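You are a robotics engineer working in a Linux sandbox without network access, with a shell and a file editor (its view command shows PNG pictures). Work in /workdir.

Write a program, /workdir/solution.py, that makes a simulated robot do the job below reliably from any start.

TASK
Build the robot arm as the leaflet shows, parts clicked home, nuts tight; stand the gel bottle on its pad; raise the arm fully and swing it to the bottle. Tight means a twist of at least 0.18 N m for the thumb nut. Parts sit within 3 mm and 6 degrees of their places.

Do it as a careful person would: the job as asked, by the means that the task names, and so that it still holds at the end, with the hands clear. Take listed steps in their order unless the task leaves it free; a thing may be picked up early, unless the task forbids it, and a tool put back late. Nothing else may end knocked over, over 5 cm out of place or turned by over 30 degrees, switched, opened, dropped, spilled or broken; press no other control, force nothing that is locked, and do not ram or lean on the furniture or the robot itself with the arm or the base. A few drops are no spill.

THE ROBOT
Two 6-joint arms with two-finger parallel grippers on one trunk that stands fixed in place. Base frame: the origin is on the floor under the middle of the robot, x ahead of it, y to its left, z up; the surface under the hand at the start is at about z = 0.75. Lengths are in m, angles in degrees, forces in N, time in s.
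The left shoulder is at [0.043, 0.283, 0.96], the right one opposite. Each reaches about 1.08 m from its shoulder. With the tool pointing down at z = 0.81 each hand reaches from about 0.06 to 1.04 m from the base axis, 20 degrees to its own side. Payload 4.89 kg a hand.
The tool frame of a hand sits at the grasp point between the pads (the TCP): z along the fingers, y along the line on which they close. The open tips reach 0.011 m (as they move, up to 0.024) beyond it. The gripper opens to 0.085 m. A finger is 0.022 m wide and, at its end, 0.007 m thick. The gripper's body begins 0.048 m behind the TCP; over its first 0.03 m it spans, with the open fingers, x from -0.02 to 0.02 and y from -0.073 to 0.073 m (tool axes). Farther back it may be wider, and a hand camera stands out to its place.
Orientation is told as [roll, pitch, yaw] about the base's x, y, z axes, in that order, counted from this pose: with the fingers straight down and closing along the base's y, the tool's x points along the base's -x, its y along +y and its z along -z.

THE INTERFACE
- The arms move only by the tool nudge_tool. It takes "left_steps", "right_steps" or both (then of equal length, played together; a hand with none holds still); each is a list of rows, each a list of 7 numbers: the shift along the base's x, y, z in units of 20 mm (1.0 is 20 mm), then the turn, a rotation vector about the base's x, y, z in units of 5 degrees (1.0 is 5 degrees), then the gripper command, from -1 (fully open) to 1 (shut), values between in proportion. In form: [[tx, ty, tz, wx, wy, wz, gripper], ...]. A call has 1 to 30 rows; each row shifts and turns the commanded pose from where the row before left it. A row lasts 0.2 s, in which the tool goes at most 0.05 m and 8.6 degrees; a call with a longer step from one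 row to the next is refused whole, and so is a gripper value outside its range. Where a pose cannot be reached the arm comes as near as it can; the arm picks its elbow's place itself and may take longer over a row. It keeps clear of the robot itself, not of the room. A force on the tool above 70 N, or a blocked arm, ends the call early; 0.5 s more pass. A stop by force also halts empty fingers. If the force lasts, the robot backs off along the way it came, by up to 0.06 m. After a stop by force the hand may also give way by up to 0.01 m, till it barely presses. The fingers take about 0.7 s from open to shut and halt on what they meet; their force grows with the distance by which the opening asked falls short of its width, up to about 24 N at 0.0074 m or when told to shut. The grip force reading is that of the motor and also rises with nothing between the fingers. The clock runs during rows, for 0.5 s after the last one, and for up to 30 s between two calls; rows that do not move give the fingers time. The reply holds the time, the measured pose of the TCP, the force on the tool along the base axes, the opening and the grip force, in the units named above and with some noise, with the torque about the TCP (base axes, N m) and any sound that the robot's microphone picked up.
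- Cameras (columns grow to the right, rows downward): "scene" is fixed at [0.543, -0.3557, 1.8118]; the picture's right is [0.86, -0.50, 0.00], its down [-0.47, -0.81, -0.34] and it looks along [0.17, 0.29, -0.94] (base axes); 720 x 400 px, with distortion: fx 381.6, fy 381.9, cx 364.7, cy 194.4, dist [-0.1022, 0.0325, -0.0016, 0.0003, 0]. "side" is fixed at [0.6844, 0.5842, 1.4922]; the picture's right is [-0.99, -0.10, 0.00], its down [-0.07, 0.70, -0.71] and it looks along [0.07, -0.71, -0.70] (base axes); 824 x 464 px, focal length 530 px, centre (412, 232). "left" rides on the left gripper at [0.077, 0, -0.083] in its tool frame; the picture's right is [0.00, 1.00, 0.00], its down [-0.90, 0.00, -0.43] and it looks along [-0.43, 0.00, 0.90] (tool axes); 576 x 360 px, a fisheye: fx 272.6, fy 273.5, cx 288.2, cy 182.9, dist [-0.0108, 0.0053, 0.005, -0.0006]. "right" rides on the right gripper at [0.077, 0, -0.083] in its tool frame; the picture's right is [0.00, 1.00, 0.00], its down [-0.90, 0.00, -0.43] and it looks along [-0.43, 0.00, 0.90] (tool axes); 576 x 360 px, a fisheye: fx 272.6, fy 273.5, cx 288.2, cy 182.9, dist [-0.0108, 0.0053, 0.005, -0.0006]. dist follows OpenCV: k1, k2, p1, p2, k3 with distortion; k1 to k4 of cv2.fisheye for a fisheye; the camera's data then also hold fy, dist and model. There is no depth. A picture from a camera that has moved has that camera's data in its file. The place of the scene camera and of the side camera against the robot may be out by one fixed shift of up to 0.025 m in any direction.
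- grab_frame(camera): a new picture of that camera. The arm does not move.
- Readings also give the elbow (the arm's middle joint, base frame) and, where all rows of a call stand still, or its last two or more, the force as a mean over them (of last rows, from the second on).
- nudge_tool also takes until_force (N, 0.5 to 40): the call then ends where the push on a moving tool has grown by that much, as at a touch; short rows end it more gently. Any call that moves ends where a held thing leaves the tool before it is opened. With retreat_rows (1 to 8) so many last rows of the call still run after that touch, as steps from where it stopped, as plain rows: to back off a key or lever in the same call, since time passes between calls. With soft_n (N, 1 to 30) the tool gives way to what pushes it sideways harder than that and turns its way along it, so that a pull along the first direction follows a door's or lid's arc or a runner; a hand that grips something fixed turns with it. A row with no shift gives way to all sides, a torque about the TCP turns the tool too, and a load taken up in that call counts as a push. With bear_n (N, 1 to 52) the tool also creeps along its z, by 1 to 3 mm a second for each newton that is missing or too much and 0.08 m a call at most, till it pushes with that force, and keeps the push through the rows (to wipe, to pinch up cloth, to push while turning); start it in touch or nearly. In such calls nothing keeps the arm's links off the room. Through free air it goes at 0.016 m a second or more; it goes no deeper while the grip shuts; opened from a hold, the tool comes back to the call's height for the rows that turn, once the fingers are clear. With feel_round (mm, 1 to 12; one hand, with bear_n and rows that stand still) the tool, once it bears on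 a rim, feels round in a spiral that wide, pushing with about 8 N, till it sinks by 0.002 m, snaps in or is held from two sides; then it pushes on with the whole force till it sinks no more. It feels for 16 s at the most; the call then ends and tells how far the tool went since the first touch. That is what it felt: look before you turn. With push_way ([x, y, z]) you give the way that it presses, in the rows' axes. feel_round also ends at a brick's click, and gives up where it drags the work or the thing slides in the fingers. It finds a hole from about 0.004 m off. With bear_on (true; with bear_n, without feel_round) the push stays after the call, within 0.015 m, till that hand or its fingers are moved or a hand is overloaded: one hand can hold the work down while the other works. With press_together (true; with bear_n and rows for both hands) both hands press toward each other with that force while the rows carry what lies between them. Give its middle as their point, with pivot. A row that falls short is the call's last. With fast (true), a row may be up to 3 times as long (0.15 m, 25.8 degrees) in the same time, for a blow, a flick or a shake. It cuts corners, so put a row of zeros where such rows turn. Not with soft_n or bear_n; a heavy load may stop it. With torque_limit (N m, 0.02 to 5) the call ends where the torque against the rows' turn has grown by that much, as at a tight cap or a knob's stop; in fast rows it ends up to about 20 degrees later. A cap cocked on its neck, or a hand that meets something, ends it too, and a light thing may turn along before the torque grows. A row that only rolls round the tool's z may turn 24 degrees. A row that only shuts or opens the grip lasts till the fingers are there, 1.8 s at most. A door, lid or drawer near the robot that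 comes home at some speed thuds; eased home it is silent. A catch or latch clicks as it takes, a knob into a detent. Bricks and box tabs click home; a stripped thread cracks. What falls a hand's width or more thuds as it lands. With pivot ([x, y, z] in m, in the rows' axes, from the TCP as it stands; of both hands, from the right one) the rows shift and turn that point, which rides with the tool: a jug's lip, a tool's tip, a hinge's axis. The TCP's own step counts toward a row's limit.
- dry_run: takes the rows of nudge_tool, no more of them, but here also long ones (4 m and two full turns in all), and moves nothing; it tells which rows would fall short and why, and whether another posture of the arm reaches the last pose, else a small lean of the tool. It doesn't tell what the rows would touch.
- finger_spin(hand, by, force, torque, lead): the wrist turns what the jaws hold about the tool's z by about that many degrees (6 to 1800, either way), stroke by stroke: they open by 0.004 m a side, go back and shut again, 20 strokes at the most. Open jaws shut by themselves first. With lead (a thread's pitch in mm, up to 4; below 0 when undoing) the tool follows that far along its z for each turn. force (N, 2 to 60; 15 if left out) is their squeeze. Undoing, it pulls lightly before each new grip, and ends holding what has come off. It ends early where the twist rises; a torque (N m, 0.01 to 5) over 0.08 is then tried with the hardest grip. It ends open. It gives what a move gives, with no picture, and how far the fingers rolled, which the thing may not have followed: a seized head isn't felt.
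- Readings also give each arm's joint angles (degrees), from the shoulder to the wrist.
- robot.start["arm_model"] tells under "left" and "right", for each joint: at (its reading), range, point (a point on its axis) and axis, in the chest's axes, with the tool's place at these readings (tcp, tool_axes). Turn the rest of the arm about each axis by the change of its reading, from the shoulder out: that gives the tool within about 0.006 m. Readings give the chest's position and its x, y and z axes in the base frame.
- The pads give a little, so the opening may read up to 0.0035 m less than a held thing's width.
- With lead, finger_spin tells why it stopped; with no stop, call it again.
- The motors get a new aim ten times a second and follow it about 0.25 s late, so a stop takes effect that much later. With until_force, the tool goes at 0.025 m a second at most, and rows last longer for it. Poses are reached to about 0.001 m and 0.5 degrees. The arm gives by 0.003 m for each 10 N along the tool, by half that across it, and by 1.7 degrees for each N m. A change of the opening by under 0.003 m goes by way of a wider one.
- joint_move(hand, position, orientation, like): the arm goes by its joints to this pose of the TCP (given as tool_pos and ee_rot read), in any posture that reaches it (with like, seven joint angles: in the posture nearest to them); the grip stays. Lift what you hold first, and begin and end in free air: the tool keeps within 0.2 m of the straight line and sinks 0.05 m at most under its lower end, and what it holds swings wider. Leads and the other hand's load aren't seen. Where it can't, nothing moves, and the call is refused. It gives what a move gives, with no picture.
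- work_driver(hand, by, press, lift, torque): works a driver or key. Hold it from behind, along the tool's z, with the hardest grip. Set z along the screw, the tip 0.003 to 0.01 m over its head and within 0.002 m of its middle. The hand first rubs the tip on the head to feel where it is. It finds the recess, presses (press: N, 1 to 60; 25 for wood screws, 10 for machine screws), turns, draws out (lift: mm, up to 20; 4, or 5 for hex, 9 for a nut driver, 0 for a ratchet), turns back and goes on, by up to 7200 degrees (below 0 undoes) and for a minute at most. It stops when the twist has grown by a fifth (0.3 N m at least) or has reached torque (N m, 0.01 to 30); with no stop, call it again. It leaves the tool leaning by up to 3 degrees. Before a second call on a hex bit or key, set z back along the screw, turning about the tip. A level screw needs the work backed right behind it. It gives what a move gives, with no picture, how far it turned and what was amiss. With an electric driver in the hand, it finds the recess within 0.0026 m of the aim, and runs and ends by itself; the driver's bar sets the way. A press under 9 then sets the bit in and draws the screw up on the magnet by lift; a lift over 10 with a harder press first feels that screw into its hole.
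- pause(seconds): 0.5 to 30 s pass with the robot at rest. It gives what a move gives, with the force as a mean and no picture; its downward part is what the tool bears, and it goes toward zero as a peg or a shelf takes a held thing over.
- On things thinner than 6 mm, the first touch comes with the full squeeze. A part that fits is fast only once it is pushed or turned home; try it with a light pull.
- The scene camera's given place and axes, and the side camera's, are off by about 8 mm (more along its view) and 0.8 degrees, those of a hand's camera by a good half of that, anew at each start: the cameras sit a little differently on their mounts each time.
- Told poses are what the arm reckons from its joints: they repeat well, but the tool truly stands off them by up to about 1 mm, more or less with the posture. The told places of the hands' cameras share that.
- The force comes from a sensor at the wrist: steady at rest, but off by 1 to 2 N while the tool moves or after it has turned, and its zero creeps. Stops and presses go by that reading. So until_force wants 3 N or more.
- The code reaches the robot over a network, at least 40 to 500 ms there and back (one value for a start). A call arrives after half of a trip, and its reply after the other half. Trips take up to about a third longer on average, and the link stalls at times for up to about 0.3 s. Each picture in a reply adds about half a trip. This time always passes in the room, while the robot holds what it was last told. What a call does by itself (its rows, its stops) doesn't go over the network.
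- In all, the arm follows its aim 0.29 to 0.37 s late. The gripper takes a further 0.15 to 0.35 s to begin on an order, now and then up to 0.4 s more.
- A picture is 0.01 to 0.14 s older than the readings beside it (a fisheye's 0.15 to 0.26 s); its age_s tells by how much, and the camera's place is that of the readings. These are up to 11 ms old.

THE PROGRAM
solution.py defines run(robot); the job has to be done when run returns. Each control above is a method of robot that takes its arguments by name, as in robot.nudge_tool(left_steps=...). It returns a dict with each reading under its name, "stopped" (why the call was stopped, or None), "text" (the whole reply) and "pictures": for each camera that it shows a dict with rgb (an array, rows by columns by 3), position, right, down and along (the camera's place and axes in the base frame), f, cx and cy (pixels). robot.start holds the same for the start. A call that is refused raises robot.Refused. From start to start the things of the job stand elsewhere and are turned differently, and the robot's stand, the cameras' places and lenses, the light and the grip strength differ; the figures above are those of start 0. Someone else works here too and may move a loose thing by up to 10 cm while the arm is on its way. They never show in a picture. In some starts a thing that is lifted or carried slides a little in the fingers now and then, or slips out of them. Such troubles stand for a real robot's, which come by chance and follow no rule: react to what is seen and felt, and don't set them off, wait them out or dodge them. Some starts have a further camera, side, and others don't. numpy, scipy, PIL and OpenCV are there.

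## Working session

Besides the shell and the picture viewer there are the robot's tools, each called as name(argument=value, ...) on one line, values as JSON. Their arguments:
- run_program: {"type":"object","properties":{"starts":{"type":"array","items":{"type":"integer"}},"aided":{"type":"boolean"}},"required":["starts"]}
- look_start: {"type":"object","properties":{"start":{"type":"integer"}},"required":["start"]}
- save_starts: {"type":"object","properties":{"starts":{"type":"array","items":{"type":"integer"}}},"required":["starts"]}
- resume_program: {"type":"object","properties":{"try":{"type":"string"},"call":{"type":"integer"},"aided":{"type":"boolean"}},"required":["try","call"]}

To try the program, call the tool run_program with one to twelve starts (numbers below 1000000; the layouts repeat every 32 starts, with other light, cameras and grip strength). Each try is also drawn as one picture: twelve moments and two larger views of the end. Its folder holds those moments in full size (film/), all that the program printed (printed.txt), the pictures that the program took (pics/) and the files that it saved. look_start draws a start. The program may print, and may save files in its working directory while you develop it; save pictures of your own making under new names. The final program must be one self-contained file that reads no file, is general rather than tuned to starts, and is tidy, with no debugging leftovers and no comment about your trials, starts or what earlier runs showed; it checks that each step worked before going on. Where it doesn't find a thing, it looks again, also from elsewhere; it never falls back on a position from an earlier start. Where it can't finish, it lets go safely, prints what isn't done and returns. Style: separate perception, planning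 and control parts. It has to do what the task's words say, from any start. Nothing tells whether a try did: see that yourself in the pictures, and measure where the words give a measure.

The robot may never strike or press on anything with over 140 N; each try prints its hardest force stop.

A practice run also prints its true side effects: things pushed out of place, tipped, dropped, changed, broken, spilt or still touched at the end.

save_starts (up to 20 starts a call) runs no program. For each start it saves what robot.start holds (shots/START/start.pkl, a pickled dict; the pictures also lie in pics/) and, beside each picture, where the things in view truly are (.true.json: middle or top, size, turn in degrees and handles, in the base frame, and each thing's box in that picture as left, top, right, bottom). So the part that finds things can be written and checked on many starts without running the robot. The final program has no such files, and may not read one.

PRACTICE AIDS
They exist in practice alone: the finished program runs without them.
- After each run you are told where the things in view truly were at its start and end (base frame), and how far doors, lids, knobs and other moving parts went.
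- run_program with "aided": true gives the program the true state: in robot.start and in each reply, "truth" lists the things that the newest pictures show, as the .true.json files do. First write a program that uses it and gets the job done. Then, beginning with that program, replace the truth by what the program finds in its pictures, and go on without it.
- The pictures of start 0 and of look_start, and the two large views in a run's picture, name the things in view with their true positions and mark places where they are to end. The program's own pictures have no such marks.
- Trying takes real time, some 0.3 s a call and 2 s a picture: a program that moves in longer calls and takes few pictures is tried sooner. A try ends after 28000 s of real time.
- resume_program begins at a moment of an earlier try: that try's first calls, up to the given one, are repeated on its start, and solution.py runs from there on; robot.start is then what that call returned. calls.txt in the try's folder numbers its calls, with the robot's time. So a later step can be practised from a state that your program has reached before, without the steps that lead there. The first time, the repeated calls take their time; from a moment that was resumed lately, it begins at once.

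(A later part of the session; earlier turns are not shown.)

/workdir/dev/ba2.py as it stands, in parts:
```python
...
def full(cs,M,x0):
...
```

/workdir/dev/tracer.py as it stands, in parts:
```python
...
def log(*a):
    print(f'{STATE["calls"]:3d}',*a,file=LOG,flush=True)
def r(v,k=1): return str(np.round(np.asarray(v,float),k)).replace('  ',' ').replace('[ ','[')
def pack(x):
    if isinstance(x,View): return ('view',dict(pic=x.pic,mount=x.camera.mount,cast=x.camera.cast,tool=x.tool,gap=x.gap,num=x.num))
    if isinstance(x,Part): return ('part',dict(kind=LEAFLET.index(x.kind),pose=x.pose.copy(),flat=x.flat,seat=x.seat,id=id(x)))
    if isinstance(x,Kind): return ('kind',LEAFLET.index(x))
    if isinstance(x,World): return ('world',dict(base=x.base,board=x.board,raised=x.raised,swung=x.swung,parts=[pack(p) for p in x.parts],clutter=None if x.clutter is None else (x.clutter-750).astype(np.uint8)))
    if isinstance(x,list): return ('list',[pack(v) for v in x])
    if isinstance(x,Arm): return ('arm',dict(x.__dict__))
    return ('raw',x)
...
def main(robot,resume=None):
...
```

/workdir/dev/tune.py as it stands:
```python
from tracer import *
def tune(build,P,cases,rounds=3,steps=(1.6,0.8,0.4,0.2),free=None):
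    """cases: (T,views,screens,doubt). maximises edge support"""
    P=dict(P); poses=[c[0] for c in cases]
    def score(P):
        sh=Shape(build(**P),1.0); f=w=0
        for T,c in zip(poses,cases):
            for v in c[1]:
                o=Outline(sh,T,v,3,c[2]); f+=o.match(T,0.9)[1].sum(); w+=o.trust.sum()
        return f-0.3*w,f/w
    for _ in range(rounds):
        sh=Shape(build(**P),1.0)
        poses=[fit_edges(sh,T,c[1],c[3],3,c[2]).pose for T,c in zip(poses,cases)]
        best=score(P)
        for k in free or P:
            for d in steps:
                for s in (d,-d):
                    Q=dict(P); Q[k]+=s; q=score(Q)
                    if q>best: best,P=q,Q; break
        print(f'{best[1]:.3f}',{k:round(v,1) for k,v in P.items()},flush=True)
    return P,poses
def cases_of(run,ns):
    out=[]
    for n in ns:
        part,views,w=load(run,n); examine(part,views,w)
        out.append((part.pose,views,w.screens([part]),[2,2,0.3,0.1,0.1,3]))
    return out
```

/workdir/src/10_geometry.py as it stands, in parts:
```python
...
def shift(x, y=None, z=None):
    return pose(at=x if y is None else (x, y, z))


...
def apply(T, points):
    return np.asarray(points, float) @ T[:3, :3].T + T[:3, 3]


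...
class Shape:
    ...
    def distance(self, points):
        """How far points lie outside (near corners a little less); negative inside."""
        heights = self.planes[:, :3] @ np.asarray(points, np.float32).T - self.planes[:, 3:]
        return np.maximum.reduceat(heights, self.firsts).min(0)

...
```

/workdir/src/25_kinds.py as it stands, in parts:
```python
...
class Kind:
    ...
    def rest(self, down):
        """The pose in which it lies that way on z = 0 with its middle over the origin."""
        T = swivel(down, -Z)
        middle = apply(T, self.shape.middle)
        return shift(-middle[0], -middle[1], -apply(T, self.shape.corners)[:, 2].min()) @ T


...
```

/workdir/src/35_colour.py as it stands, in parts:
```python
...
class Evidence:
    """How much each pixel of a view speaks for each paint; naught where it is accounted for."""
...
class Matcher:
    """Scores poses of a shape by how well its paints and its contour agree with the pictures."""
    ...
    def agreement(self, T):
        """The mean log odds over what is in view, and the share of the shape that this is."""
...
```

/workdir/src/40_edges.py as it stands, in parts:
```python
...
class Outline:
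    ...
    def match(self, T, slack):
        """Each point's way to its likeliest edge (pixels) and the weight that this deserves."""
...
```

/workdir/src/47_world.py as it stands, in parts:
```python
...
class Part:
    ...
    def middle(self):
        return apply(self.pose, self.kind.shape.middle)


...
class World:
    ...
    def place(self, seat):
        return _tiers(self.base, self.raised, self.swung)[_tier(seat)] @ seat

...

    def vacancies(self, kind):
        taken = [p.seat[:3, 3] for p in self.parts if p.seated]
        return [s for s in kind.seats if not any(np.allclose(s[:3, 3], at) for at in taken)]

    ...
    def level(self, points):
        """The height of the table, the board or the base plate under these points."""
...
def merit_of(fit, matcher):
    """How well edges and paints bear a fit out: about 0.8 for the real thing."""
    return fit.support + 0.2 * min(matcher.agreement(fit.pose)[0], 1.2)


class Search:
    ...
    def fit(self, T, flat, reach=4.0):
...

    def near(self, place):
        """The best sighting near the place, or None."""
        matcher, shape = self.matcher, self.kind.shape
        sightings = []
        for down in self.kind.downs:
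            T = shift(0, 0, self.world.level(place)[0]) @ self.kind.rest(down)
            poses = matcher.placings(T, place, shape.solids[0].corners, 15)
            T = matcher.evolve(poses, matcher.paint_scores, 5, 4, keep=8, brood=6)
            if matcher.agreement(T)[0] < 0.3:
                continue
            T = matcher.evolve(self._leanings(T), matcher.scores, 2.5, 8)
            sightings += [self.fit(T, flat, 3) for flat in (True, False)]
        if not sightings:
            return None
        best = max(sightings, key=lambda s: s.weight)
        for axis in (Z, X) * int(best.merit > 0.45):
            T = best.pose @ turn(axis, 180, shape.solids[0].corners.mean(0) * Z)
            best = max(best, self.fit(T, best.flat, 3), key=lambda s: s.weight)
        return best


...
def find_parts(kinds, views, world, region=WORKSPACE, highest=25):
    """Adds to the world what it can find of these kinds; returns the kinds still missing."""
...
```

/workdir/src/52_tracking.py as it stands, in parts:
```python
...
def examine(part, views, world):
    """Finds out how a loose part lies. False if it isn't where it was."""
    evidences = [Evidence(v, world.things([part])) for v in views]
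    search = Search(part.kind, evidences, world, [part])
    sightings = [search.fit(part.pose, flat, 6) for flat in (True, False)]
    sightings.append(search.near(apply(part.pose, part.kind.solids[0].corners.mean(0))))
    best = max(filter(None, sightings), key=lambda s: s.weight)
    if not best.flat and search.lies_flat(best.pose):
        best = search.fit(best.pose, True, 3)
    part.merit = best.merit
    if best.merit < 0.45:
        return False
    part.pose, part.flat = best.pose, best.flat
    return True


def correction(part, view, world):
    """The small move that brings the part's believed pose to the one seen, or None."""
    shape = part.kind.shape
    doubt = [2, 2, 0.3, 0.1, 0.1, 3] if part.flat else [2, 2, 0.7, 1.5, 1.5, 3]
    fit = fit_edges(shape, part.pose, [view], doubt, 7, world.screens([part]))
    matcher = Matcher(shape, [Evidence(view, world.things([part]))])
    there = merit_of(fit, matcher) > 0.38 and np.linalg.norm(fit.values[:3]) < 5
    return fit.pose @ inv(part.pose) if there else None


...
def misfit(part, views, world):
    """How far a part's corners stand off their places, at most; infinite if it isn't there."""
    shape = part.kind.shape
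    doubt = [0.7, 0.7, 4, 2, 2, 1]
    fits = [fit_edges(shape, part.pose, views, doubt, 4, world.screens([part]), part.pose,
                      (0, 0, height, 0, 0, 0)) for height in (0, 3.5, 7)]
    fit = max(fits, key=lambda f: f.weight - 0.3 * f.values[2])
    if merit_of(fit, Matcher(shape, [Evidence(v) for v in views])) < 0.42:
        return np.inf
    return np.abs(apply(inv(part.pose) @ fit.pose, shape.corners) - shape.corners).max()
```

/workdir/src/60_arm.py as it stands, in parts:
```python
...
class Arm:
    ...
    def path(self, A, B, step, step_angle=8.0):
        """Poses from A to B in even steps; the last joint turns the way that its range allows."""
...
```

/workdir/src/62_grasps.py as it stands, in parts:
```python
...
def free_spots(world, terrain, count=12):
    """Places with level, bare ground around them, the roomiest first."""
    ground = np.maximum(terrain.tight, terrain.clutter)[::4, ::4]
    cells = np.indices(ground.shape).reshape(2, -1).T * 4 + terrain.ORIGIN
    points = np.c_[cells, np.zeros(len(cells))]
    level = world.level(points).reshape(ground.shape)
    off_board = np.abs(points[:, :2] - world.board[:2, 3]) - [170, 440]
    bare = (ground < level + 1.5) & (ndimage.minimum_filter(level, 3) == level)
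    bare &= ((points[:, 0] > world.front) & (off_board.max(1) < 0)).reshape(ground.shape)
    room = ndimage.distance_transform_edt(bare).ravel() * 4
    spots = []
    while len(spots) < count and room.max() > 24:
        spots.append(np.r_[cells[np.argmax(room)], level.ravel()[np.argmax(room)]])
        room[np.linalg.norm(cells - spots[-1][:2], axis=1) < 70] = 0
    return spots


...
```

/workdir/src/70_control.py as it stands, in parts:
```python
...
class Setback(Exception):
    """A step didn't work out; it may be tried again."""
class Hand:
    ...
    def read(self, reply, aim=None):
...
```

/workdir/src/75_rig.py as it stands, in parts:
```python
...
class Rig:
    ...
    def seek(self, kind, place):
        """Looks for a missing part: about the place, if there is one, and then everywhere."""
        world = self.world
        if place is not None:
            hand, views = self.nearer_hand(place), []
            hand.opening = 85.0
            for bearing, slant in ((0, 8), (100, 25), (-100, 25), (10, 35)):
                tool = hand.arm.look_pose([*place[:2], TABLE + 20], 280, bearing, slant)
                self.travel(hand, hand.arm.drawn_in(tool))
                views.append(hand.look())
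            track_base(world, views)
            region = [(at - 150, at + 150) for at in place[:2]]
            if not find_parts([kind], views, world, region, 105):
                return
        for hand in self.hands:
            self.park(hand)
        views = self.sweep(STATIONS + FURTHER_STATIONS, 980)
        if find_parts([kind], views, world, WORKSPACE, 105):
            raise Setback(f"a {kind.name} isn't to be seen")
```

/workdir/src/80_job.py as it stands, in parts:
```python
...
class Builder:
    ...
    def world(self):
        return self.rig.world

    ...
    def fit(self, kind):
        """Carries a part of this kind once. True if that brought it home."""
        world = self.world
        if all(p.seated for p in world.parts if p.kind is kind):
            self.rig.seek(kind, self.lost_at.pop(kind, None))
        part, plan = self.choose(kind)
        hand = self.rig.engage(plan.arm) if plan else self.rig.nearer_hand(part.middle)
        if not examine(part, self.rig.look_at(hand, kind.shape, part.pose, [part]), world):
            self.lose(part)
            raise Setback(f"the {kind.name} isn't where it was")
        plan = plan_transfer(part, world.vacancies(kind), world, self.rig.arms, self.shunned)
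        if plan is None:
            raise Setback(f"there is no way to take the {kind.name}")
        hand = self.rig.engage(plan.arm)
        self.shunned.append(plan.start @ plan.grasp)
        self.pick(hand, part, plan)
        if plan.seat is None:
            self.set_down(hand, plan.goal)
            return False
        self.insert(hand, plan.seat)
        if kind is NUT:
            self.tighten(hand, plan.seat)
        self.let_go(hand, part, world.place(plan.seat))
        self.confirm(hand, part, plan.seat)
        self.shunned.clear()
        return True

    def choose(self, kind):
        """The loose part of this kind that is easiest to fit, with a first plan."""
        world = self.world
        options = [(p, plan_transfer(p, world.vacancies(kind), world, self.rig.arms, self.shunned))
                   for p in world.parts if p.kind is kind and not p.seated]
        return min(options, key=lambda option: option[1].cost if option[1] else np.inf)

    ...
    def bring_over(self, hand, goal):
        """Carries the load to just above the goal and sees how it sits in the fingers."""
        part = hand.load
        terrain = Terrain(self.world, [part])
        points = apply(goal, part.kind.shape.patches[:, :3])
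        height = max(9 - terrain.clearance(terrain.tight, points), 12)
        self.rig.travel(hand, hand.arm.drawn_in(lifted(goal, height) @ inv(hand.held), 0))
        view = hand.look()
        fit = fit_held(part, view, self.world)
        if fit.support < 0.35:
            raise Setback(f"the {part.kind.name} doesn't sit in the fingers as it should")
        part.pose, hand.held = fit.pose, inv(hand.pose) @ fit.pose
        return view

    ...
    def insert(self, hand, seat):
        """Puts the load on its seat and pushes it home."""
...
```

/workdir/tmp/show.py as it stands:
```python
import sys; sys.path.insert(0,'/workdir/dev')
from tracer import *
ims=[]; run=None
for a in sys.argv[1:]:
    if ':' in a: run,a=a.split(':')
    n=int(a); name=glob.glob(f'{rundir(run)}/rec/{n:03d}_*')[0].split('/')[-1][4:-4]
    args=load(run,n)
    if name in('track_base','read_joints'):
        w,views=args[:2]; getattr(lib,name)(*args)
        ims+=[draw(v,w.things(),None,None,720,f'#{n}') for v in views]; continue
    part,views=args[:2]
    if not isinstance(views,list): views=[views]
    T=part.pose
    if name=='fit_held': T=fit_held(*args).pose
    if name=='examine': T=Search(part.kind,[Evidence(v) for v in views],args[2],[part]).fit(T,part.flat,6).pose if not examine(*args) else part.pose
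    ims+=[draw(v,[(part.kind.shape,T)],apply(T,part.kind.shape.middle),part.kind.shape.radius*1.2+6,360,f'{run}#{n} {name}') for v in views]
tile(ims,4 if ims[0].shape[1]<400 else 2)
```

```bash
cd /workdir && python - <<'EOF'
p='src/52_tracking.py'; s=open(p).read()
s=s.replace("search.near(apply(part.pose, part.kind.solids[0].corners.mean(0)))","search.near(apply(part.pose, part.kind.solids[0].corners.mean(0)), -0.7)")
s=s.replace("best.merit < 0.45","best.merit < 0.36").replace("merit_of(fit, matcher) > 0.38 and","merit_of(fit, matcher) > 0.25 and")
s=s.replace('''    if merit_of(fit, Matcher(shape, [Evidence(v) for v in views])) < 0.42:''','''    if fit.support < 0.35:''')
open(p,'w').write(s)
p='src/47_world.py'; s=open(p).read()
s=s.replace('''    def near(self, place):
        """The best sighting near the place, or None."""
        matcher, shape = self.matcher, self.kind.shape
        sightings = []
        for down in self.kind.downs:
            T = shift(0, 0, self.world.level(place)[0]) @ self.kind.rest(down)
''','''    def near(self, place, least=0.3):
        """The best sighting near the place among those whose paints agree so well, or None."""
        matcher, shape = self.matcher, self.kind.shape
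        ground = self.world.level(place)[0]
        sightings = []
        for down in self.kind.downs:
            T = self.kind.rest(down)
            perch = place[2] - apply(T, shape.solids[0].corners)[:, 2].mean()
            T = shift(0, 0, perch if perch > ground + 20 else ground) @ T
''').replace("matcher.agreement(T)[0] < 0.3:","matcher.agreement(T)[0] < least:").replace("int(best.merit > 0.45)","int(best.merit > 0.35)")
s=s.replace('''    def vacancies(self, kind):''','''    def explain_clutter(self, part):
        """Strikes out the clutter where this part has been found to lie."""
        cells = np.indices(self.clutter.shape).reshape(2, -1).T * 5 + np.array(WORKSPACE)[:, 0]
        points = apply(inv(part.pose), np.c_[cells, np.full(len(cells), part.middle[2])])
        self.clutter[part.kind.shape.distance(points).reshape(self.clutter.shape) < 18] = TABLE

    def vacancies(self, kind):''')
open(p,'w').write(s)
p='src/62_grasps.py'; s=open(p).read()
s=s.replace("    bare = (ground < level + 1.5) & (ndimage.minimum_filter(level, 3) == level)\n","    bare = (ground < level + 1.5) & (ndimage.minimum_filter(level, 3) == level)\n    bare &= level < TABLE + BOARD_TOP + 5\n")
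open(p,'w').write(s)
p='src/75_rig.py'; s=open(p).read()
s=s.replace('''        """Looks for a missing part: about the place, if there is one, and then everywhere."""''','''        """Looks for a part about the place, if there is one, then everywhere. True if found."""''')
s=s.replace('''            if not find_parts([kind], views, world, region, 105):
                return
''','''            if not find_parts([kind], views, world, region, 105):
                return True
''').replace('''        if find_parts([kind], views, world, WORKSPACE, 105):
            raise Setback(f"a {kind.name} isn't to be seen")
''','''        return not find_parts([kind], views, world, WORKSPACE, 105)
''')
open(p,'w').write(s)
p='src/80_job.py'; s=open(p).read()
s=s.replace('''        if all(p.seated for p in world.parts if p.kind is kind):
            self.rig.seek(kind, self.lost_at.pop(kind, None))
''','''        if sum(p.kind is kind for p in world.parts) < LEAFLET.count(kind):
            if self.rig.seek(kind, self.lost_at.get(kind)):
                world.explain_clutter(world.parts[-1])
''').replace('''        return min(options, key''','''        if not options:
            raise Setback(f"no loose {kind.name} is to be seen")
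        return min(options, key''').replace("fit.support < 0.35","fit.support < 0.28")
open(p,'w').write(s)
p='dev/tracer.py'; s=open(p).read()
s=s.replace("def r(v,k=1): return str(np.round(np.asarray(v,float),k)).replace('  ',' ').replace('[ ','[')","def r(v,k=1): return '['+' '.join(f'{x+0:g}' for x in np.round(np.asarray(v,float),k))+']'")
open(p,'w').write(s)
EOF
cat > solution.py <<'EOF'
import os; os.environ['OMP_NUM_THREADS']='1'
import sys; sys.path.insert(0,'/workdir/dev')
import tracer
def run(robot): tracer.main(robot)
EOF
cat > tmp/brief.py <<'EOF'
import sys,glob,re
# compact digest of logs: one line per fit attempt
for d in sorted(sum((glob.glob(f'/workdir/runs/{a}*') for a in sys.argv[1:]),[])):
    print('##',d.split('/')[-1]); line=''; plan=''
    for l in open(d+'/log.txt'):
        m=re.match(r'\s*(\d+) +(.*)',l)
        if not m: print(l.rstrip()[:160]); continue
        c,t=m.groups(); w=t.split(); nums=lambda s:[float(x) for x in re.search(r'\[(.*?)\]',s).group(1).split()]
        if t.startswith('==='):
            if line: print(line)
            line=f'{c} '+re.sub(r' t=.*','',t[4:]).split()[-1][:5]; plan=''
        elif 'plan_transfer' in t:
            if plan=='go':
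                q=re.search(r'(l|r)\w+ (w\d+) lean (\S+) cost (\S+)',t); line+=' NOPLAN' if not q else f' {q[1]}{q[2]} {q[3]} c{float(q[4]):.0f}'+(' STOP' if 'STOP' in t else '')
        elif 'examine' in t:
            q=re.search(r'tilt (\d+)( flat)? moved (\S+) merit (\S+)',t); line+=f' {w[0]} t{q[1]}{"f" if q[2] else ""} m{q[4][1:]}'+(f' moved{q[3]}' if float(q[3])>2 else ''); plan='go'
        elif 'correction' in t:
            if 'NONE' in t or max(map(abs,nums(t)))>1.5: line+=f' {w[0]}corr '+' '.join(w[2:])
        elif 'fit_held' in t:
            if max(map(abs,nums(t)))>1.6 or float(w[w.index('support')+1])<0.4: line+=f' {w[0]}held '+' '.join(w[2:])
        elif 'track_base' in t:
            if 'False' in t or max(map(abs,nums(t)))>1.5: line+=f' {w[0]}base '+' '.join(w[2:])
        elif 'read_joints' in t: line+=f' {w[0]}joints {w[2]} {w[-2]} {w[-1]}'
        elif 'misfit' in t: line+=f' mis{w[2]}'
        elif w[0]=='press': line+=f' p{w[1]}{"FR" if "feel" in t else ""}:{nums(t)[2]:.0f}'
        elif w[0]=='feel' and w[1]=='True': line+=f' touch{nums(t)[2]:.0f}'
        elif w[0]=='spin': line+=' spin'+w[1][0]
        elif w[0]=='!':
            for k,v in(('snap','SNAP'),('thud','THUD'),('click','CLICK'),('out of reach','REACH'),('crack','CRACK'),('blocked','BLOCKED'),('70','F70')):
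                if k in t and (k!='70' or 'above' in t): line+=' '+v
        elif w[0] in('SAY','REFUSED','END','Traceback'): line+=f' <{c} {t[4:] if w[0]=="SAY" else t}'[:90]+'>'
        elif 'find_parts' in t: line+=f' {w[0]}find '+t[t.index('missing')+8:][:80]
    print(line)
EOF
```

```text
(no output)
```

run_program(starts=[4,5,21,28])

```text
start 4: the program ran to its end; ended at 1320 s after 418 calls; force stops 0; side effects: none; picture: runs/021_start4/film.png
truly, at the start (base frame, m): arm base middle [0.77, -0.24, 0.796], turned -90.0 degrees; teal forearm middle [0.628, -0.41, 0.772], turned -105.0 degrees; hand gel bottle middle [0.752, -0.536, 0.794], turned 62.0 degrees; blue cell middle [0.701, 0.171, 0.764], turned 78.0 degrees; blue cell middle [0.698, 0.027, 0.769], turned -54.0 degrees; battery cover middle [0.889, 0.033, 0.769], turned -86.0 degrees; orange shoulder motor middle [0.582, 0.192, 0.763], turned 25.0 degrees; brass counterweight middle [0.574, -0.014, 0.769], turned 30.0 degrees; thumb nut middle [0.771, 0.176, 0.757], turned -93.0 degrees; thumb nut middle [0.588, -0.136, 0.767], turned 104.0 degrees; cream wrist motor middle [0.622, -0.229, 0.779], turned -25.0 degrees; orange gripper block middle [0.568, 0.078, 0.77], turned -39.0 degrees; jaw middle [0.583, -0.074, 0.766], turned -13.0 degrees; jaw middle [0.8, 0.08, 0.766], turned 164.0 degrees; upper arm middle [0.807, -0.174, 0.82], turned to -0.0 degrees (shut 0.0, open 25.0); rechargeable battery middle [0.837, 0.179, 0.778], turned 95.0 degrees
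truly, at the end (base frame, m): arm base middle [0.77, -0.24, 0.796], turned -90.0 degrees; teal forearm middle [0.766, -0.235, 0.888], turned -112.0 degrees; hand gel bottle middle [0.706, -0.368, 0.816], turned -77.0 degrees; blue cell middle [0.705, -0.123, 0.785], turned -89.0 degrees; blue cell middle [0.705, -0.197, 0.786], turned -90.0 degrees; battery cover middle [0.705, -0.16, 0.786], turned -90.0 degrees; orange shoulder motor middle [0.843, -0.156, 0.82], turned 66.0 degrees; brass counterweight middle [0.825, -0.099, 0.818], turned 66.0 degrees; thumb nut middle [0.772, -0.219, 0.89], turned -138.0 degrees; thumb nut middle [0.791, -0.176, 0.868], turned 53.0 degrees; cream wrist motor middle [0.76, -0.249, 0.917], turned -113.0 degrees; orange gripper block middle [0.744, -0.287, 0.927], turned -113.0 degrees; jaw middle [0.718, -0.292, 0.945], turned -113.0 degrees; jaw middle [0.759, -0.31, 0.944], turned -113.0 degrees; blue press top middle [0.706, -0.368, 0.872], turned to 0.0 degrees (shut 0.0, open 20.0); gel bottle cap middle [0.706, -0.368, 0.858], turned -77.0 degrees
truly, parts that move: upper arm turns from 0 (shut) to 25 (open) degrees: -0 at the start, -0 to 24.8 on the way, 24.7 at the end; blue press top turns from 0 (shut) to 20 (open) degrees: 0 at the start, 0 to 0 on the way, 0 at the end; arm turntable turns from 0 (shut) to 24 (open) degrees: 0 at the start, 0 to 24 on the way, 24 at the end
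38 Setback: the cell has moved
43 Setback: the cell isn't where it was
371 Setback: the fingers shut to 34 mm on the gel bottle
418 The arm is built.

start 5: the program ran to its end; ended at 1126 s after 339 calls; force stops 0; side effects: none; picture: runs/021_start5/film.png
truly, at the start (base frame, m): arm base middle [0.72, -0.19, 0.796], turned -90.0 degrees; teal forearm middle [0.545, -0.287, 0.774], turned -114.0 degrees; hand gel bottle middle [0.585, -0.528, 0.794], turned -46.0 degrees; blue cell middle [0.61, 0.215, 0.764], turned -104.0 degrees; blue cell middle [0.587, -0.015, 0.769], turned -116.0 degrees; battery cover middle [0.787, 0.095, 0.773], turned -90.0 degrees; orange shoulder motor middle [0.703, 0.082, 0.797], turned -175.0 degrees; brass counterweight middle [0.62, 0.097, 0.769], turned -103.0 degrees; thumb nut middle [0.673, 0.198, 0.761], turned -149.0 degrees; thumb nut middle [0.733, 0.211, 0.757], turned -18.0 degrees; cream wrist motor middle [0.524, 0.059, 0.779], turned -126.0 degrees; orange gripper block middle [0.526, 0.221, 0.76], turned 65.0 degrees; jaw middle [0.501, -0.014, 0.756], turned -79.0 degrees; jaw middle [0.51, -0.155, 0.763], turned -112.0 degrees; rechargeable battery middle [0.787, 0.265, 0.778], turned 58.0 degrees; rechargeable battery middle [0.787, 0.229, 0.778], turned 95.0 degrees
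truly, at the end (base frame, m): arm base middle [0.72, -0.19, 0.796], turned -90.0 degrees; teal forearm middle [0.716, -0.185, 0.887], turned -113.0 degrees; hand gel bottle middle [0.654, -0.319, 0.816], turned -96.0 degrees; blue cell middle [0.655, -0.147, 0.785], turned -90.0 degrees; blue cell middle [0.655, -0.073, 0.785], turned -90.0 degrees; battery cover middle [0.655, -0.11, 0.786], turned -90.0 degrees; orange shoulder motor middle [0.794, -0.106, 0.82], turned 66.0 degrees; brass counterweight middle [0.775, -0.05, 0.819], turned -114.0 degrees; thumb nut middle [0.722, -0.17, 0.889], turned 54.0 degrees; thumb nut middle [0.741, -0.127, 0.868], turned -38.0 degrees; cream wrist motor middle [0.711, -0.199, 0.917], turned -113.0 degrees; orange gripper block middle [0.694, -0.237, 0.926], turned 68.0 degrees; jaw middle [0.709, -0.26, 0.943], turned -112.0 degrees; jaw middle [0.668, -0.243, 0.944], turned -112.0 degrees; blue press top middle [0.654, -0.319, 0.872], turned to 0.0 degrees (shut 0.0, open 20.0); gel bottle cap middle [0.654, -0.319, 0.858], turned -96.0 degrees
truly, parts that move: blue press top turns from 0 (shut) to 20 (open) degrees: 0 at the start, 0 to 0.4 on the way, 0 at the end; upper arm turns from 0 (shut) to 25 (open) degrees: -0 at the start, -0 to 24.5 on the way, 24.5 at the end; battery tester lid turns from 0 (shut) to 125 (open) degrees: -0 at the start, -0 to -0 on the way, -0 at the end; test button slides from 0 (shut) to 2 (open) mm: -0 at the start, -0 to -0 on the way, -0 at the end; arm turntable turns from 0 (shut) to 24 (open) degrees: 0 at the start, 0 to 24 on the way, 24 at the end
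339 The arm is built.

start 21: the program ran to its end; ended at 1407 s after 456 calls; force stops 0; side effects: none; picture: runs/021_start21/film.png
truly, at the start (base frame, m): arm base middle [0.87, -0.14, 0.796], turned -90.0 degrees; teal forearm middle [0.717, -0.208, 0.777], turned -90.0 degrees; hand gel bottle middle [0.701, -0.364, 0.794], turned 75.0 degrees; blue cell middle [0.723, 0.236, 0.769], turned -7.0 degrees; blue cell middle [0.676, 0.178, 0.769], turned -2.0 degrees; battery cover middle [0.967, 0.127, 0.773], turned 92.0 degrees; orange shoulder motor middle [0.793, 0.084, 0.797], turned -80.0 degrees; brass counterweight middle [0.741, 0.064, 0.769], turned 141.0 degrees; thumb nut middle [0.664, 0.139, 0.761], turned 157.0 degrees; thumb nut middle [0.864, 0.274, 0.757], turned -59.0 degrees; cream wrist motor middle [0.807, 0.238, 0.779], turned 126.0 degrees; orange gripper block middle [0.797, 0.146, 0.77], turned -122.0 degrees; jaw middle [0.701, -0.058, 0.766], turned 81.0 degrees; jaw middle [0.66, -0.179, 0.756], turned 95.0 degrees; blue press top middle [0.701, -0.364, 0.85], turned to 0.0 degrees (shut 0.0, open 20.0); gel bottle cap middle [0.701, -0.364, 0.836], turned 75.0 degrees
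truly, at the end (base frame, m): arm base middle [0.859, -0.142, 0.796], turned -89.0 degrees; teal forearm middle [0.85, -0.146, 0.871], turned -112.0 degrees; hand gel bottle middle [0.798, -0.273, 0.816], turned 99.0 degrees; blue cell middle [0.793, -0.101, 0.785], turned -89.0 degrees; blue cell middle [0.791, -0.027, 0.785], turned -89.0 degrees; battery cover middle [0.792, -0.064, 0.786], turned -88.0 degrees; orange shoulder motor middle [0.93, -0.057, 0.82], turned -113.0 degrees; brass counterweight middle [0.91, -0.001, 0.825], turned 67.0 degrees; thumb nut middle [0.876, -0.085, 0.861], turned 123.0 degrees; thumb nut middle [0.856, -0.131, 0.875], turned -119.0 degrees; cream wrist motor middle [0.843, -0.163, 0.898], turned -113.0 degrees; orange gripper block middle [0.827, -0.203, 0.901], turned -112.0 degrees; jaw middle [0.841, -0.228, 0.916], turned -112.0 degrees; jaw middle [0.799, -0.211, 0.916], turned -112.0 degrees
truly, parts that move: blue press top turns from 0 (shut) to 20 (open) degrees: 0 at the start, 0 to 0 on the way, 0 at the end; upper arm turns from 0 (shut) to 25 (open) degrees: -0 at the start, -0 to 21.3 on the way, 15.8 at the end; arm turntable turns from 0 (shut) to 24 (open) degrees: -0 at the start, -0 to 24 on the way, 24 at the end
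193 Setback: the thumb nut has moved
198 Setback: the thumb nut isn't where it was
384 Setback: the fingers shut to 34 mm on the gel bottle
412 Setback: row 1 steps farther than a row can; nothing moved
433 Setback: row 1 steps farther than a row can; nothing moved
441 Setback: the fingers met something on their way to the upper arm
454 Not done: raise and swing the arm

start 28: the program ran to its end; ended at 1390 s after 410 calls; force stops 0; side effects: none; picture: runs/021_start28/film.png
truly, at the start (base frame, m): arm base middle [0.82, -0.09, 0.796], turned -90.0 degrees; teal forearm middle [0.659, -0.383, 0.76], turned -116.0 degrees; hand gel bottle middle [0.787, -0.367, 0.794], turned -49.0 degrees; blue cell middle [0.625, 0.18, 0.769], turned -77.0 degrees; blue cell middle [0.759, 0.22, 0.769], turned -91.0 degrees; battery cover middle [0.959, 0.185, 0.766], turned -94.0 degrees; orange shoulder motor middle [0.831, 0.195, 0.797], turned -114.0 degrees; brass counterweight middle [0.742, 0.326, 0.759], turned -103.0 degrees; thumb nut middle [0.654, 0.309, 0.757], turned -100.0 degrees; thumb nut middle [0.805, 0.333, 0.757], turned 61.0 degrees; cream wrist motor middle [0.696, 0.041, 0.779], turned -178.0 degrees; orange gripper block middle [0.78, 0.132, 0.77], turned 124.0 degrees; jaw middle [0.72, 0.144, 0.766], turned -89.0 degrees; jaw middle [0.701, 0.302, 0.764], turned -84.0 degrees; blue press top middle [0.787, -0.367, 0.85], turned to 0.0 degrees (shut 0.0, open 20.0); gel bottle cap middle [0.787, -0.367, 0.836], turned -49.0 degrees
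truly, at the end (base frame, m): arm base middle [0.82, -0.09, 0.796], turned -90.0 degrees; teal forearm middle [0.856, -0.112, 0.838], turned -90.0 degrees; hand gel bottle middle [0.755, -0.22, 0.816], turned 79.0 degrees; blue cell middle [0.755, 0.027, 0.785], turned -90.0 degrees; blue cell middle [0.755, -0.047, 0.785], turned -90.0 degrees; battery cover middle [0.755, -0.01, 0.786], turned -90.0 degrees; orange shoulder motor middle [0.897, 0.009, 0.82], turned -91.0 degrees; brass counterweight middle [0.857, 0.051, 0.837], turned -91.0 degrees; thumb nut middle [0.855, -0.098, 0.847], turned -11.0 degrees; thumb nut middle [0.856, -0.046, 0.847], turned 33.0 degrees; cream wrist motor middle [0.856, -0.138, 0.859], turned -90.0 degrees; orange gripper block middle [0.855, -0.18, 0.851], turned 90.0 degrees; jaw middle [0.833, -0.201, 0.86], turned -90.0 degrees; jaw middle [0.878, -0.201, 0.86], turned -91.0 degrees
truly, parts that move: blue press top turns from 0 (shut) to 20 (open) degrees: 0 at the start, 0 to 0 on the way, 0 at the end; upper arm turns from 0 (shut) to 25 (open) degrees: -0 at the start, -0 to 0.5 on the way, -0 at the end; arm turntable turns from 0 (shut) to 24 (open) degrees: 0 at the start, 0 to 1.2 on the way, 0.7 at the end; test button slides from 0 (shut) to 2 (open) mm: -0 at the start, -0 to -0 on the way, -0 at the end
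352 Setback: the fingers shut to 34 mm on the gel bottle
380 Setback: the fingers met something on their way to the upper arm
387 Setback: the fingers met something on their way to the upper arm
394 Setback: the fingers met something on their way to the upper arm
401 Setback: the fingers met something on their way to the upper arm
408 Setback: the fingers met something on their way to the upper arm
410 Not done: raise and swing the arm
```

```bash
cd /workdir; python tmp/brief.py 021 | cut -c1-260
```

```text
## 021_start21
 #1find []  25s
32 cell #4 t0f m.93 lw18 0/0 c1 touch8 p8:2 SNAP p11:1 mis0.8
53 cell #13 t0f m.89 lw18 15/15 c2 touch8 p8:4 SNAP p11:1 mis0.6
73 cover #22 t0f m.72 lw32 30/30 c7 STOP touch3
88 cover #27 t0f m.65 lw32 0/0 c0 SNAP touch2 mis1.0
106 count #36 t0f m.76 lw26 15/15 c2 SNAP touch1 mis0.5
124 motor #45 t0f m.62 rw36 15/15 c5 #49base True [-1.6 -1 -0.1 0] joints -0.2 -0.2 SNAP touch3 mis0.3
144 0) #53joints True -0.3 -0.2
148 forea #57 t0 m.70 rw28 0/0 c2 touch3 p8:1 mis1.5
167 nut #67 t0f m.76 lw24 0/0 c6 STOP touch3
185 nut #73 t0f m.79 rw24 0/0 c1 #75corr NONE <193 Setback: the thumb nut has moved>
194 nut #78 t0f m0.40 <198 Setback: the thumb nut isn't where it was>
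199 nut #80find [] thumb nut [768 54 767] yaw -127 tilt 0 flat 0.79  #83 t0f m.80 rw24 0/0 c1 #87base True [-1.7 -1.3 0.3 0.1] joints 0.3 -0.2 touch13 p8:5 spinF spinF spinT mis0.6
231 nut #92 t48 m.76 lw24 33/15 c9 STOP #95held [-0.7 -0.1 -0.4 0 0.5 0] support 0.35 touch1
247 nut #97 t0f m.77 rw24 0/0 c3 touch7 p8:5 spinF spinF spinT mis0.1
270 block #106 t0f m.74 rw28 15/15 c3 SNAP touch2 mis1.2
288 motor #115 t0f m.84 lw22 0/0 c5 STOP touch3
304 motor #120 t0f m.71 rw22 0/0 c1 SNAP touch2 mis0.9
324 jaw #130 t0f m.83 rw70 0/0 c10 STOP touch3
339 jaw #136 t0f m.91 rw13 0/0 c2 SNAP touch2 mis1.5
357 jaw #145 t0f m.92 rw13 0/0 c2 SNAP touch2 mis0.3
375 bottl #154 t0f m.49 rw37 0/0 c0 <384 Setback: the fingers shut to 34 mm on the gel bottle>
386 bottl #158 t0f m.48 rw25 0/0 c0 touch2 mis1.3
404 24.0) #166joints True -0.0 0.2 REACH <412 REFUSED nudge_tool row 1 steps farther than a row can; nothing moved> <412 Setback: row 1 steps farther than a row can; nothing moved>
414 24.0) #169joints True 10.1 1.4
425 24.0) #173base True [1.4 -3.5 0 0.3] joints 16.3 24.3 #174base True [-0.5 -1.8 0 0.7] joints 16.2 23.9 #172joints True 16.2 23.9 REACH REACH <433 REFUSED nudge_tool row 1 steps farther than a row can; nothing moved> <433 Setback: row 1 steps farther than a
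435 24.0) #175joints True 21.4 23.9 REACH touch18 <441 Setback: the fingers met something on their way to the upper arm>
442 24.0) #178joints True 6.4 23.5 <454 Not done: raise and swing the arm> <454 END t=1575 cpu=149>
## 021_start28
 #1find []  24s
32 cell #4 t0f m.99 lw18 0/0 c1 touch15 p8:11 p11FR:3 p14:3 p20:1 #10held [-1.5 0 -1.9 0 -0.2 0] support 0.40 touch6 p8:4 p11:4 p14:4 p20:2 touch5 p8:3 p11:3 p14:3 SNAP p20:1 mis0.6
73 cell #19 t0f m.85 lw18 0/0 c1 touch7 SNAP p8:1 mis0.8
93 cover #28 t90f m.61 lw27 30/60 c12 STOP touch3
108 cover #33 t90f m.59 lw32 75/15 c3 #35corr [-0.4 -0.3 -0.5 0 0 3.3] SNAP touch3 mis1.4
127 count #42 t0f m.45 lw26 0/0 c1 touch3 SNAP p8:-1 mis0.6
146 motor #51 t0f m.66 lw36 15/15 c3 SNAP touch3 mis0.2
164 0) #59joints True -0.2 0.0
170 forea #63 t0f m.89 rw28 0/0 c1 touch4 p8:1 mis0.6
189 nut #73 t0f m.77 lw24 0/0 c5 STOP touch4
205 nut #79 t0f m.82 rw24 0/0 c1 touch8 p8:5 spinF spinF spinT mis0.4
228 nut #88 t0f m.84 lw24 0/0 c6 STOP touch3
245 nut #93 t0f m.81 rw24 0/0 c1 touch9 p8:5 spinF spinF spinT mis0.4
268 block #102 t0f m.84 rw28 0/0 c2 SNAP touch2 mis1.1
286 motor #111 t0f m.76 rw22 0/0 c1 SNAP mis1.3
304 jaw #121 t0f m.90 rw13 0/0 c2 SNAP mis1.2
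322 jaw #130 t13 m.87 rw13 18/30 c7 SNAP touch2 mis1.1
343 bottl #139 t0f m.56 rw37 0/0 c0 <352 Setback: the fingers shut to 34 mm on the gel bottle>
354 bottl #143 t0f m.55 rw25 0/0 c0 #146held [-0.1 0.3 0.2 0.1 -0.6 0] support 0.39 touch2 mis2.2
372 24.0) #152base True [-0.2 1.6 0.2 -0.1] joints -0.1 -0.5 #151joints True -0.1 -0.5 REACH touch27 <380 Setback: the fingers met something on their way to the upper arm>
381 24.0) #154joints True 0.0 0.3 REACH touch28 <387 Setback: the fingers met something on their way to the upper arm>
388 24.0) #157joints True -0.1 0.2 REACH touch29 <394 Setback: the fingers met something on their way to the upper arm>
395 24.0) #160joints True -0.0 0.2 REACH touch20 <401 Setback: the fingers met something on their way to the upper arm>
402 24.0) #163joints True -0.0 0.2 REACH touch27 <408 Setback: the fingers met something on their way to the upper arm> <410 Not done: raise and swing the arm> <410 END t=1467 cpu=118>
## 021_start4
 #1find []  27s
32 cell #4 t0f m.92 rw18 0/0 c1 #6corr NONE <38 Setback: the cell has moved>
39 cell #9 t0f m0.38 <43 Setback: the cell isn't where it was>
44 cell #11find [] cell [680 -54 769] yaw 43 tilt 0 flat 0.99  #14 t9 m.92 lw18 9/0 c2 touch14 p8:6 SNAP p11FR:1 mis0.8
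73 cell #23 t0f m.71 rw64 0/0 c6 STOP touch5
90 cell #28 t0f m.90 rw18 0/0 c1 #32base True [0 1.6 0.6 -0.2] joints -1.0 0.8 touch8 SNAP p8:2 mis0.9
111 cover #37 t27 m.61 lw32 33/30 c11 STOP #40held [0 0.4 0.1 0.1 0.3 0.2] support 0.33 touch6
128 cover #42 t0f m.57 rw32 0/0 c0 SNAP touch3 mis0.6
148 count #51 t0f m.64 rw30 0/1 c0 touch8 SNAP p8:-2 mis1.2
167 motor #60 t90f m.44 lw36 30/60 c7 STOP touch4
184 motor #65 t0f m.64 rw36 0/0 c0 SNAP touch3 mis1.7
204 0) #73joints True -0.4 -0.1
208 forea #77 t8 m.75 rw28 8/0 c2 touch3 p8:1 mis0.4
228 nut #87 t0f m.45 rw24 0/0 c1 #90held [-0.4 0.1 -0.5 0 -0.3 0] support 0.35 touch6 p8:4 spinF spinF spinT mis0.4
249 nut #96 t0f m.62 lw24 0/0 c5 STOP #99held [0.8 0.1 -0.1 0 -0.1 0] support 0.35 touch4
266 nut #101 t0f m.68 rw24 0/1 c1 touch12 p8:5 spinF spinF spinT mis0.7
289 block #110 t20 m.68 rw28 20/0 c3 touch8 SNAP p8:-0 mis1.7
308 motor #119 t0f m.77 rw22 0/0 c1 #122held [-0.9 0.2 -0.1 0 0.4 0] support 0.39 SNAP touch2 mis1.6
326 jaw #129 t0f m.90 rw13 0/0 c2 SNAP touch1 mis0.5
344 jaw #138 t0f m.88 rw13 0/0 c3 SNAP touch2 mis2.0
362 bottl #147 t0f m.58 rw37 0/0 c0 <371 Setback: the fingers shut to 34 mm on the gel bottle>
373 bottl #151 t0f m.55 rw25 0/0 c0 #154held [0.1 0.3 0.8 0.1 -0.6 0] support 0.38 touch3 mis0.9
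391 24.0) #159joints True 0.2 -0.1
402 24.0) #162joints True 24.0 23.2 CLICK
413 24.0) #165joints True 25.1 23.3 <418 The arm is built.> <418 END t=1430 cpu=121>
## 021_start5
 #1find []  29s
32 cell #4 t0f m.97 rw18 0/0 c1 touch7 SNAP p8:1 mis1.8
51 cell #13 t10 m.91 lw18 10/0 c2 #16held [1.8 0 -1.3 0 -1.1 0] support 0.69 touch16 p8:8 SNAP p11FR:2 mis0.8
73 cover #22 t0f m.74 rw32 0/0 c0 SNAP touch3 mis2.3
93 count #31 t0f m.70 lw30 0/1 c1 SNAP touch1 mis0.4
112 motor #40 t0f m.73 rw36 0/0 c0 SNAP touch3 mis1.4
132 0) #48joints True -0.0 0.1
136 forea #52 t16 m.74 rw28 16/0 c3 touch3 p8:1 mis0.5
155 nut #62 t0f m.76 lw24 0/0 c2 touch15 p8:8 spinF spinF spinT mis0.5
178 nut #71 t54 m.72 lw24 51/3 c7 STOP #74held [0.5 0 -0.3 0 -1.7 0] support 0.46 touch3
194 nut #76 t0f m.77 rw24 0/0 c1 touch14 p8:6 spinF spinF spinT mis1.0
217 block #85 t0f m.73 rw28 0/0 c2 SNAP touch2 mis1.2
235 motor #94 t0f m.82 rw22 0/0 c1 SNAP touch2 mis1.1
253 jaw #104 t21 m.90 rw13 21/0 c4 SNAP touch2 mis1.8
271 jaw #113 t90f m.88 rw70 45/45 c13 STOP #115corr [0.4 0.5 0.2 0 0 -2.8] touch4
286 jaw #118 t0f m.88 rw13 0/0 c2 touch8 SNAP p8:-0 mis2.0
305 bottl #127 t0f m.59 rw37 0/0 c0 touch2 touch3 mis1.8
323 24.0) #135joints True 0.1 -0.0 CLICK
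334 24.0) #138joints True 24.8 23.2 <339 The arm is built.> <339 END t=1233 cpu=130>
```

```bash
cd /workdir && sed -n 4,42p runs/021_start28/log.txt | cut -c1-150 | grep -v plan_tr; OMP_NUM_THREADS=1 python tmp/show.py 021_start28:7 10 13 021_start5:16
```

```text
 32 === cell t=131 clock=62
 37 #4 examine True cell [625 180 769] yaw -76 tilt 0 flat moved 0.8 merit 0.99 
 39 #6 correction [0 0.3 0.1 0 0 -0.2] 
 41    feel False [-0.2 0.6 0.3 -0.1 0.2 0.1] F [0 0.2 0.3]
 42    grip 17.7
 45 #7 fit_held [-0.6 0.1 -0.3 0 0 0] support 0.68 
 45 #8 track_base True [0.2 0.8 0.2 0.1] joints 0.2 0.6 
 45 #9 sight_seat [0 0 0 0 0 0] 
 46    above [0.1 0.4 13.9 -0.2 0.2 -0.2]
 47    feel True [0.2 0.6 15.3 -0.2 0.2 -0.2] F [-0.1 -0.4 0.2]
 48    press 8  [0.2 0.7 10.6 -0.4 0.1 -0.1] F [0.5 1.9 4.1]
 49    ! stopped in row 4 (left hand): it sank and bears again, or is held from two sides; the comm 
 49    press 11 {'feel_round': 4} [0.2 1.5 3.2 0.4 0 -0.7] F [0 -0.3 0.9]
 50    press 14  [0.2 1.4 3 0.7 -0.1 -0.6] F [-4 1 13.5]
 51    press 20  [0.6 1.3 1.2 0.6 -0.1 -0.6] F [-4.2 1.7 16.4]
 54 #10 fit_held [-1.5 0 -1.9 0 -0.2 0] support 0.40 
 54 #11 track_base True [0.2 0 -0.2 0] joints 0.2 0.8 
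 54 #12 sight_seat [0 0 0 0 0 0] 
 55    above [0.3 -0.2 6.9 0.1 -0.1 -0.1]
 56    feel True [0.3 -0.2 6 0.2 0 -0.1] F [2.4 1.8 -2.5]
 57    press 8  [0.3 -0.3 3.9 0.3 -0.2 -0.1] F [-0.5 3.7 9.1]
 58    press 11  [0.3 -0.3 3.9 0.3 -0.2 -0.1] F [-1 3.9 10.6]
 59    press 14  [0.3 -0.4 3.8 0.4 -0.2 -0.1] F [-2.1 4 14.2]
 60    press 20  [0.2 -0.5 2.3 0.4 -0.3 0] F [-3 3.8 17.5]
 63 #13 fit_held [0.8 0 -1 0 0 0] support 0.47 
 63 #14 track_base True [0.1 0.1 0.2 0] joints 0.2 0.8 
 63 #15 sight_seat [0 0 0 0 0 0] 
 64    above [-0.3 0.4 6.2 0.1 0.1 0.1]
 65    feel True [0.1 0.4 5 0.2 0.2 0.1] F [0.3 0.1 1.2]
 66    press 8  [0.1 0.4 3 0.2 0.2 0.1] F [-1.8 1.2 8.1]
 67    press 11  [0.1 0.4 2.9 0.2 0.1 0.1] F [-2.3 1.5 10.1]
 68    press 14  [0.2 0.4 2.8 0.3 0.1 0.1] F [-3.6 1.9 13.6]
 69    !  heard: snap
 69    press 20  [0.3 0.2 0.8 0.2 0.1 0.1] F [-4 2.7 17]
 73 #16 track_base True [-0.1 0.1 -0.1 -0.1] joints 0.2 0.9 
 73 #17 misfit 0.6 
```

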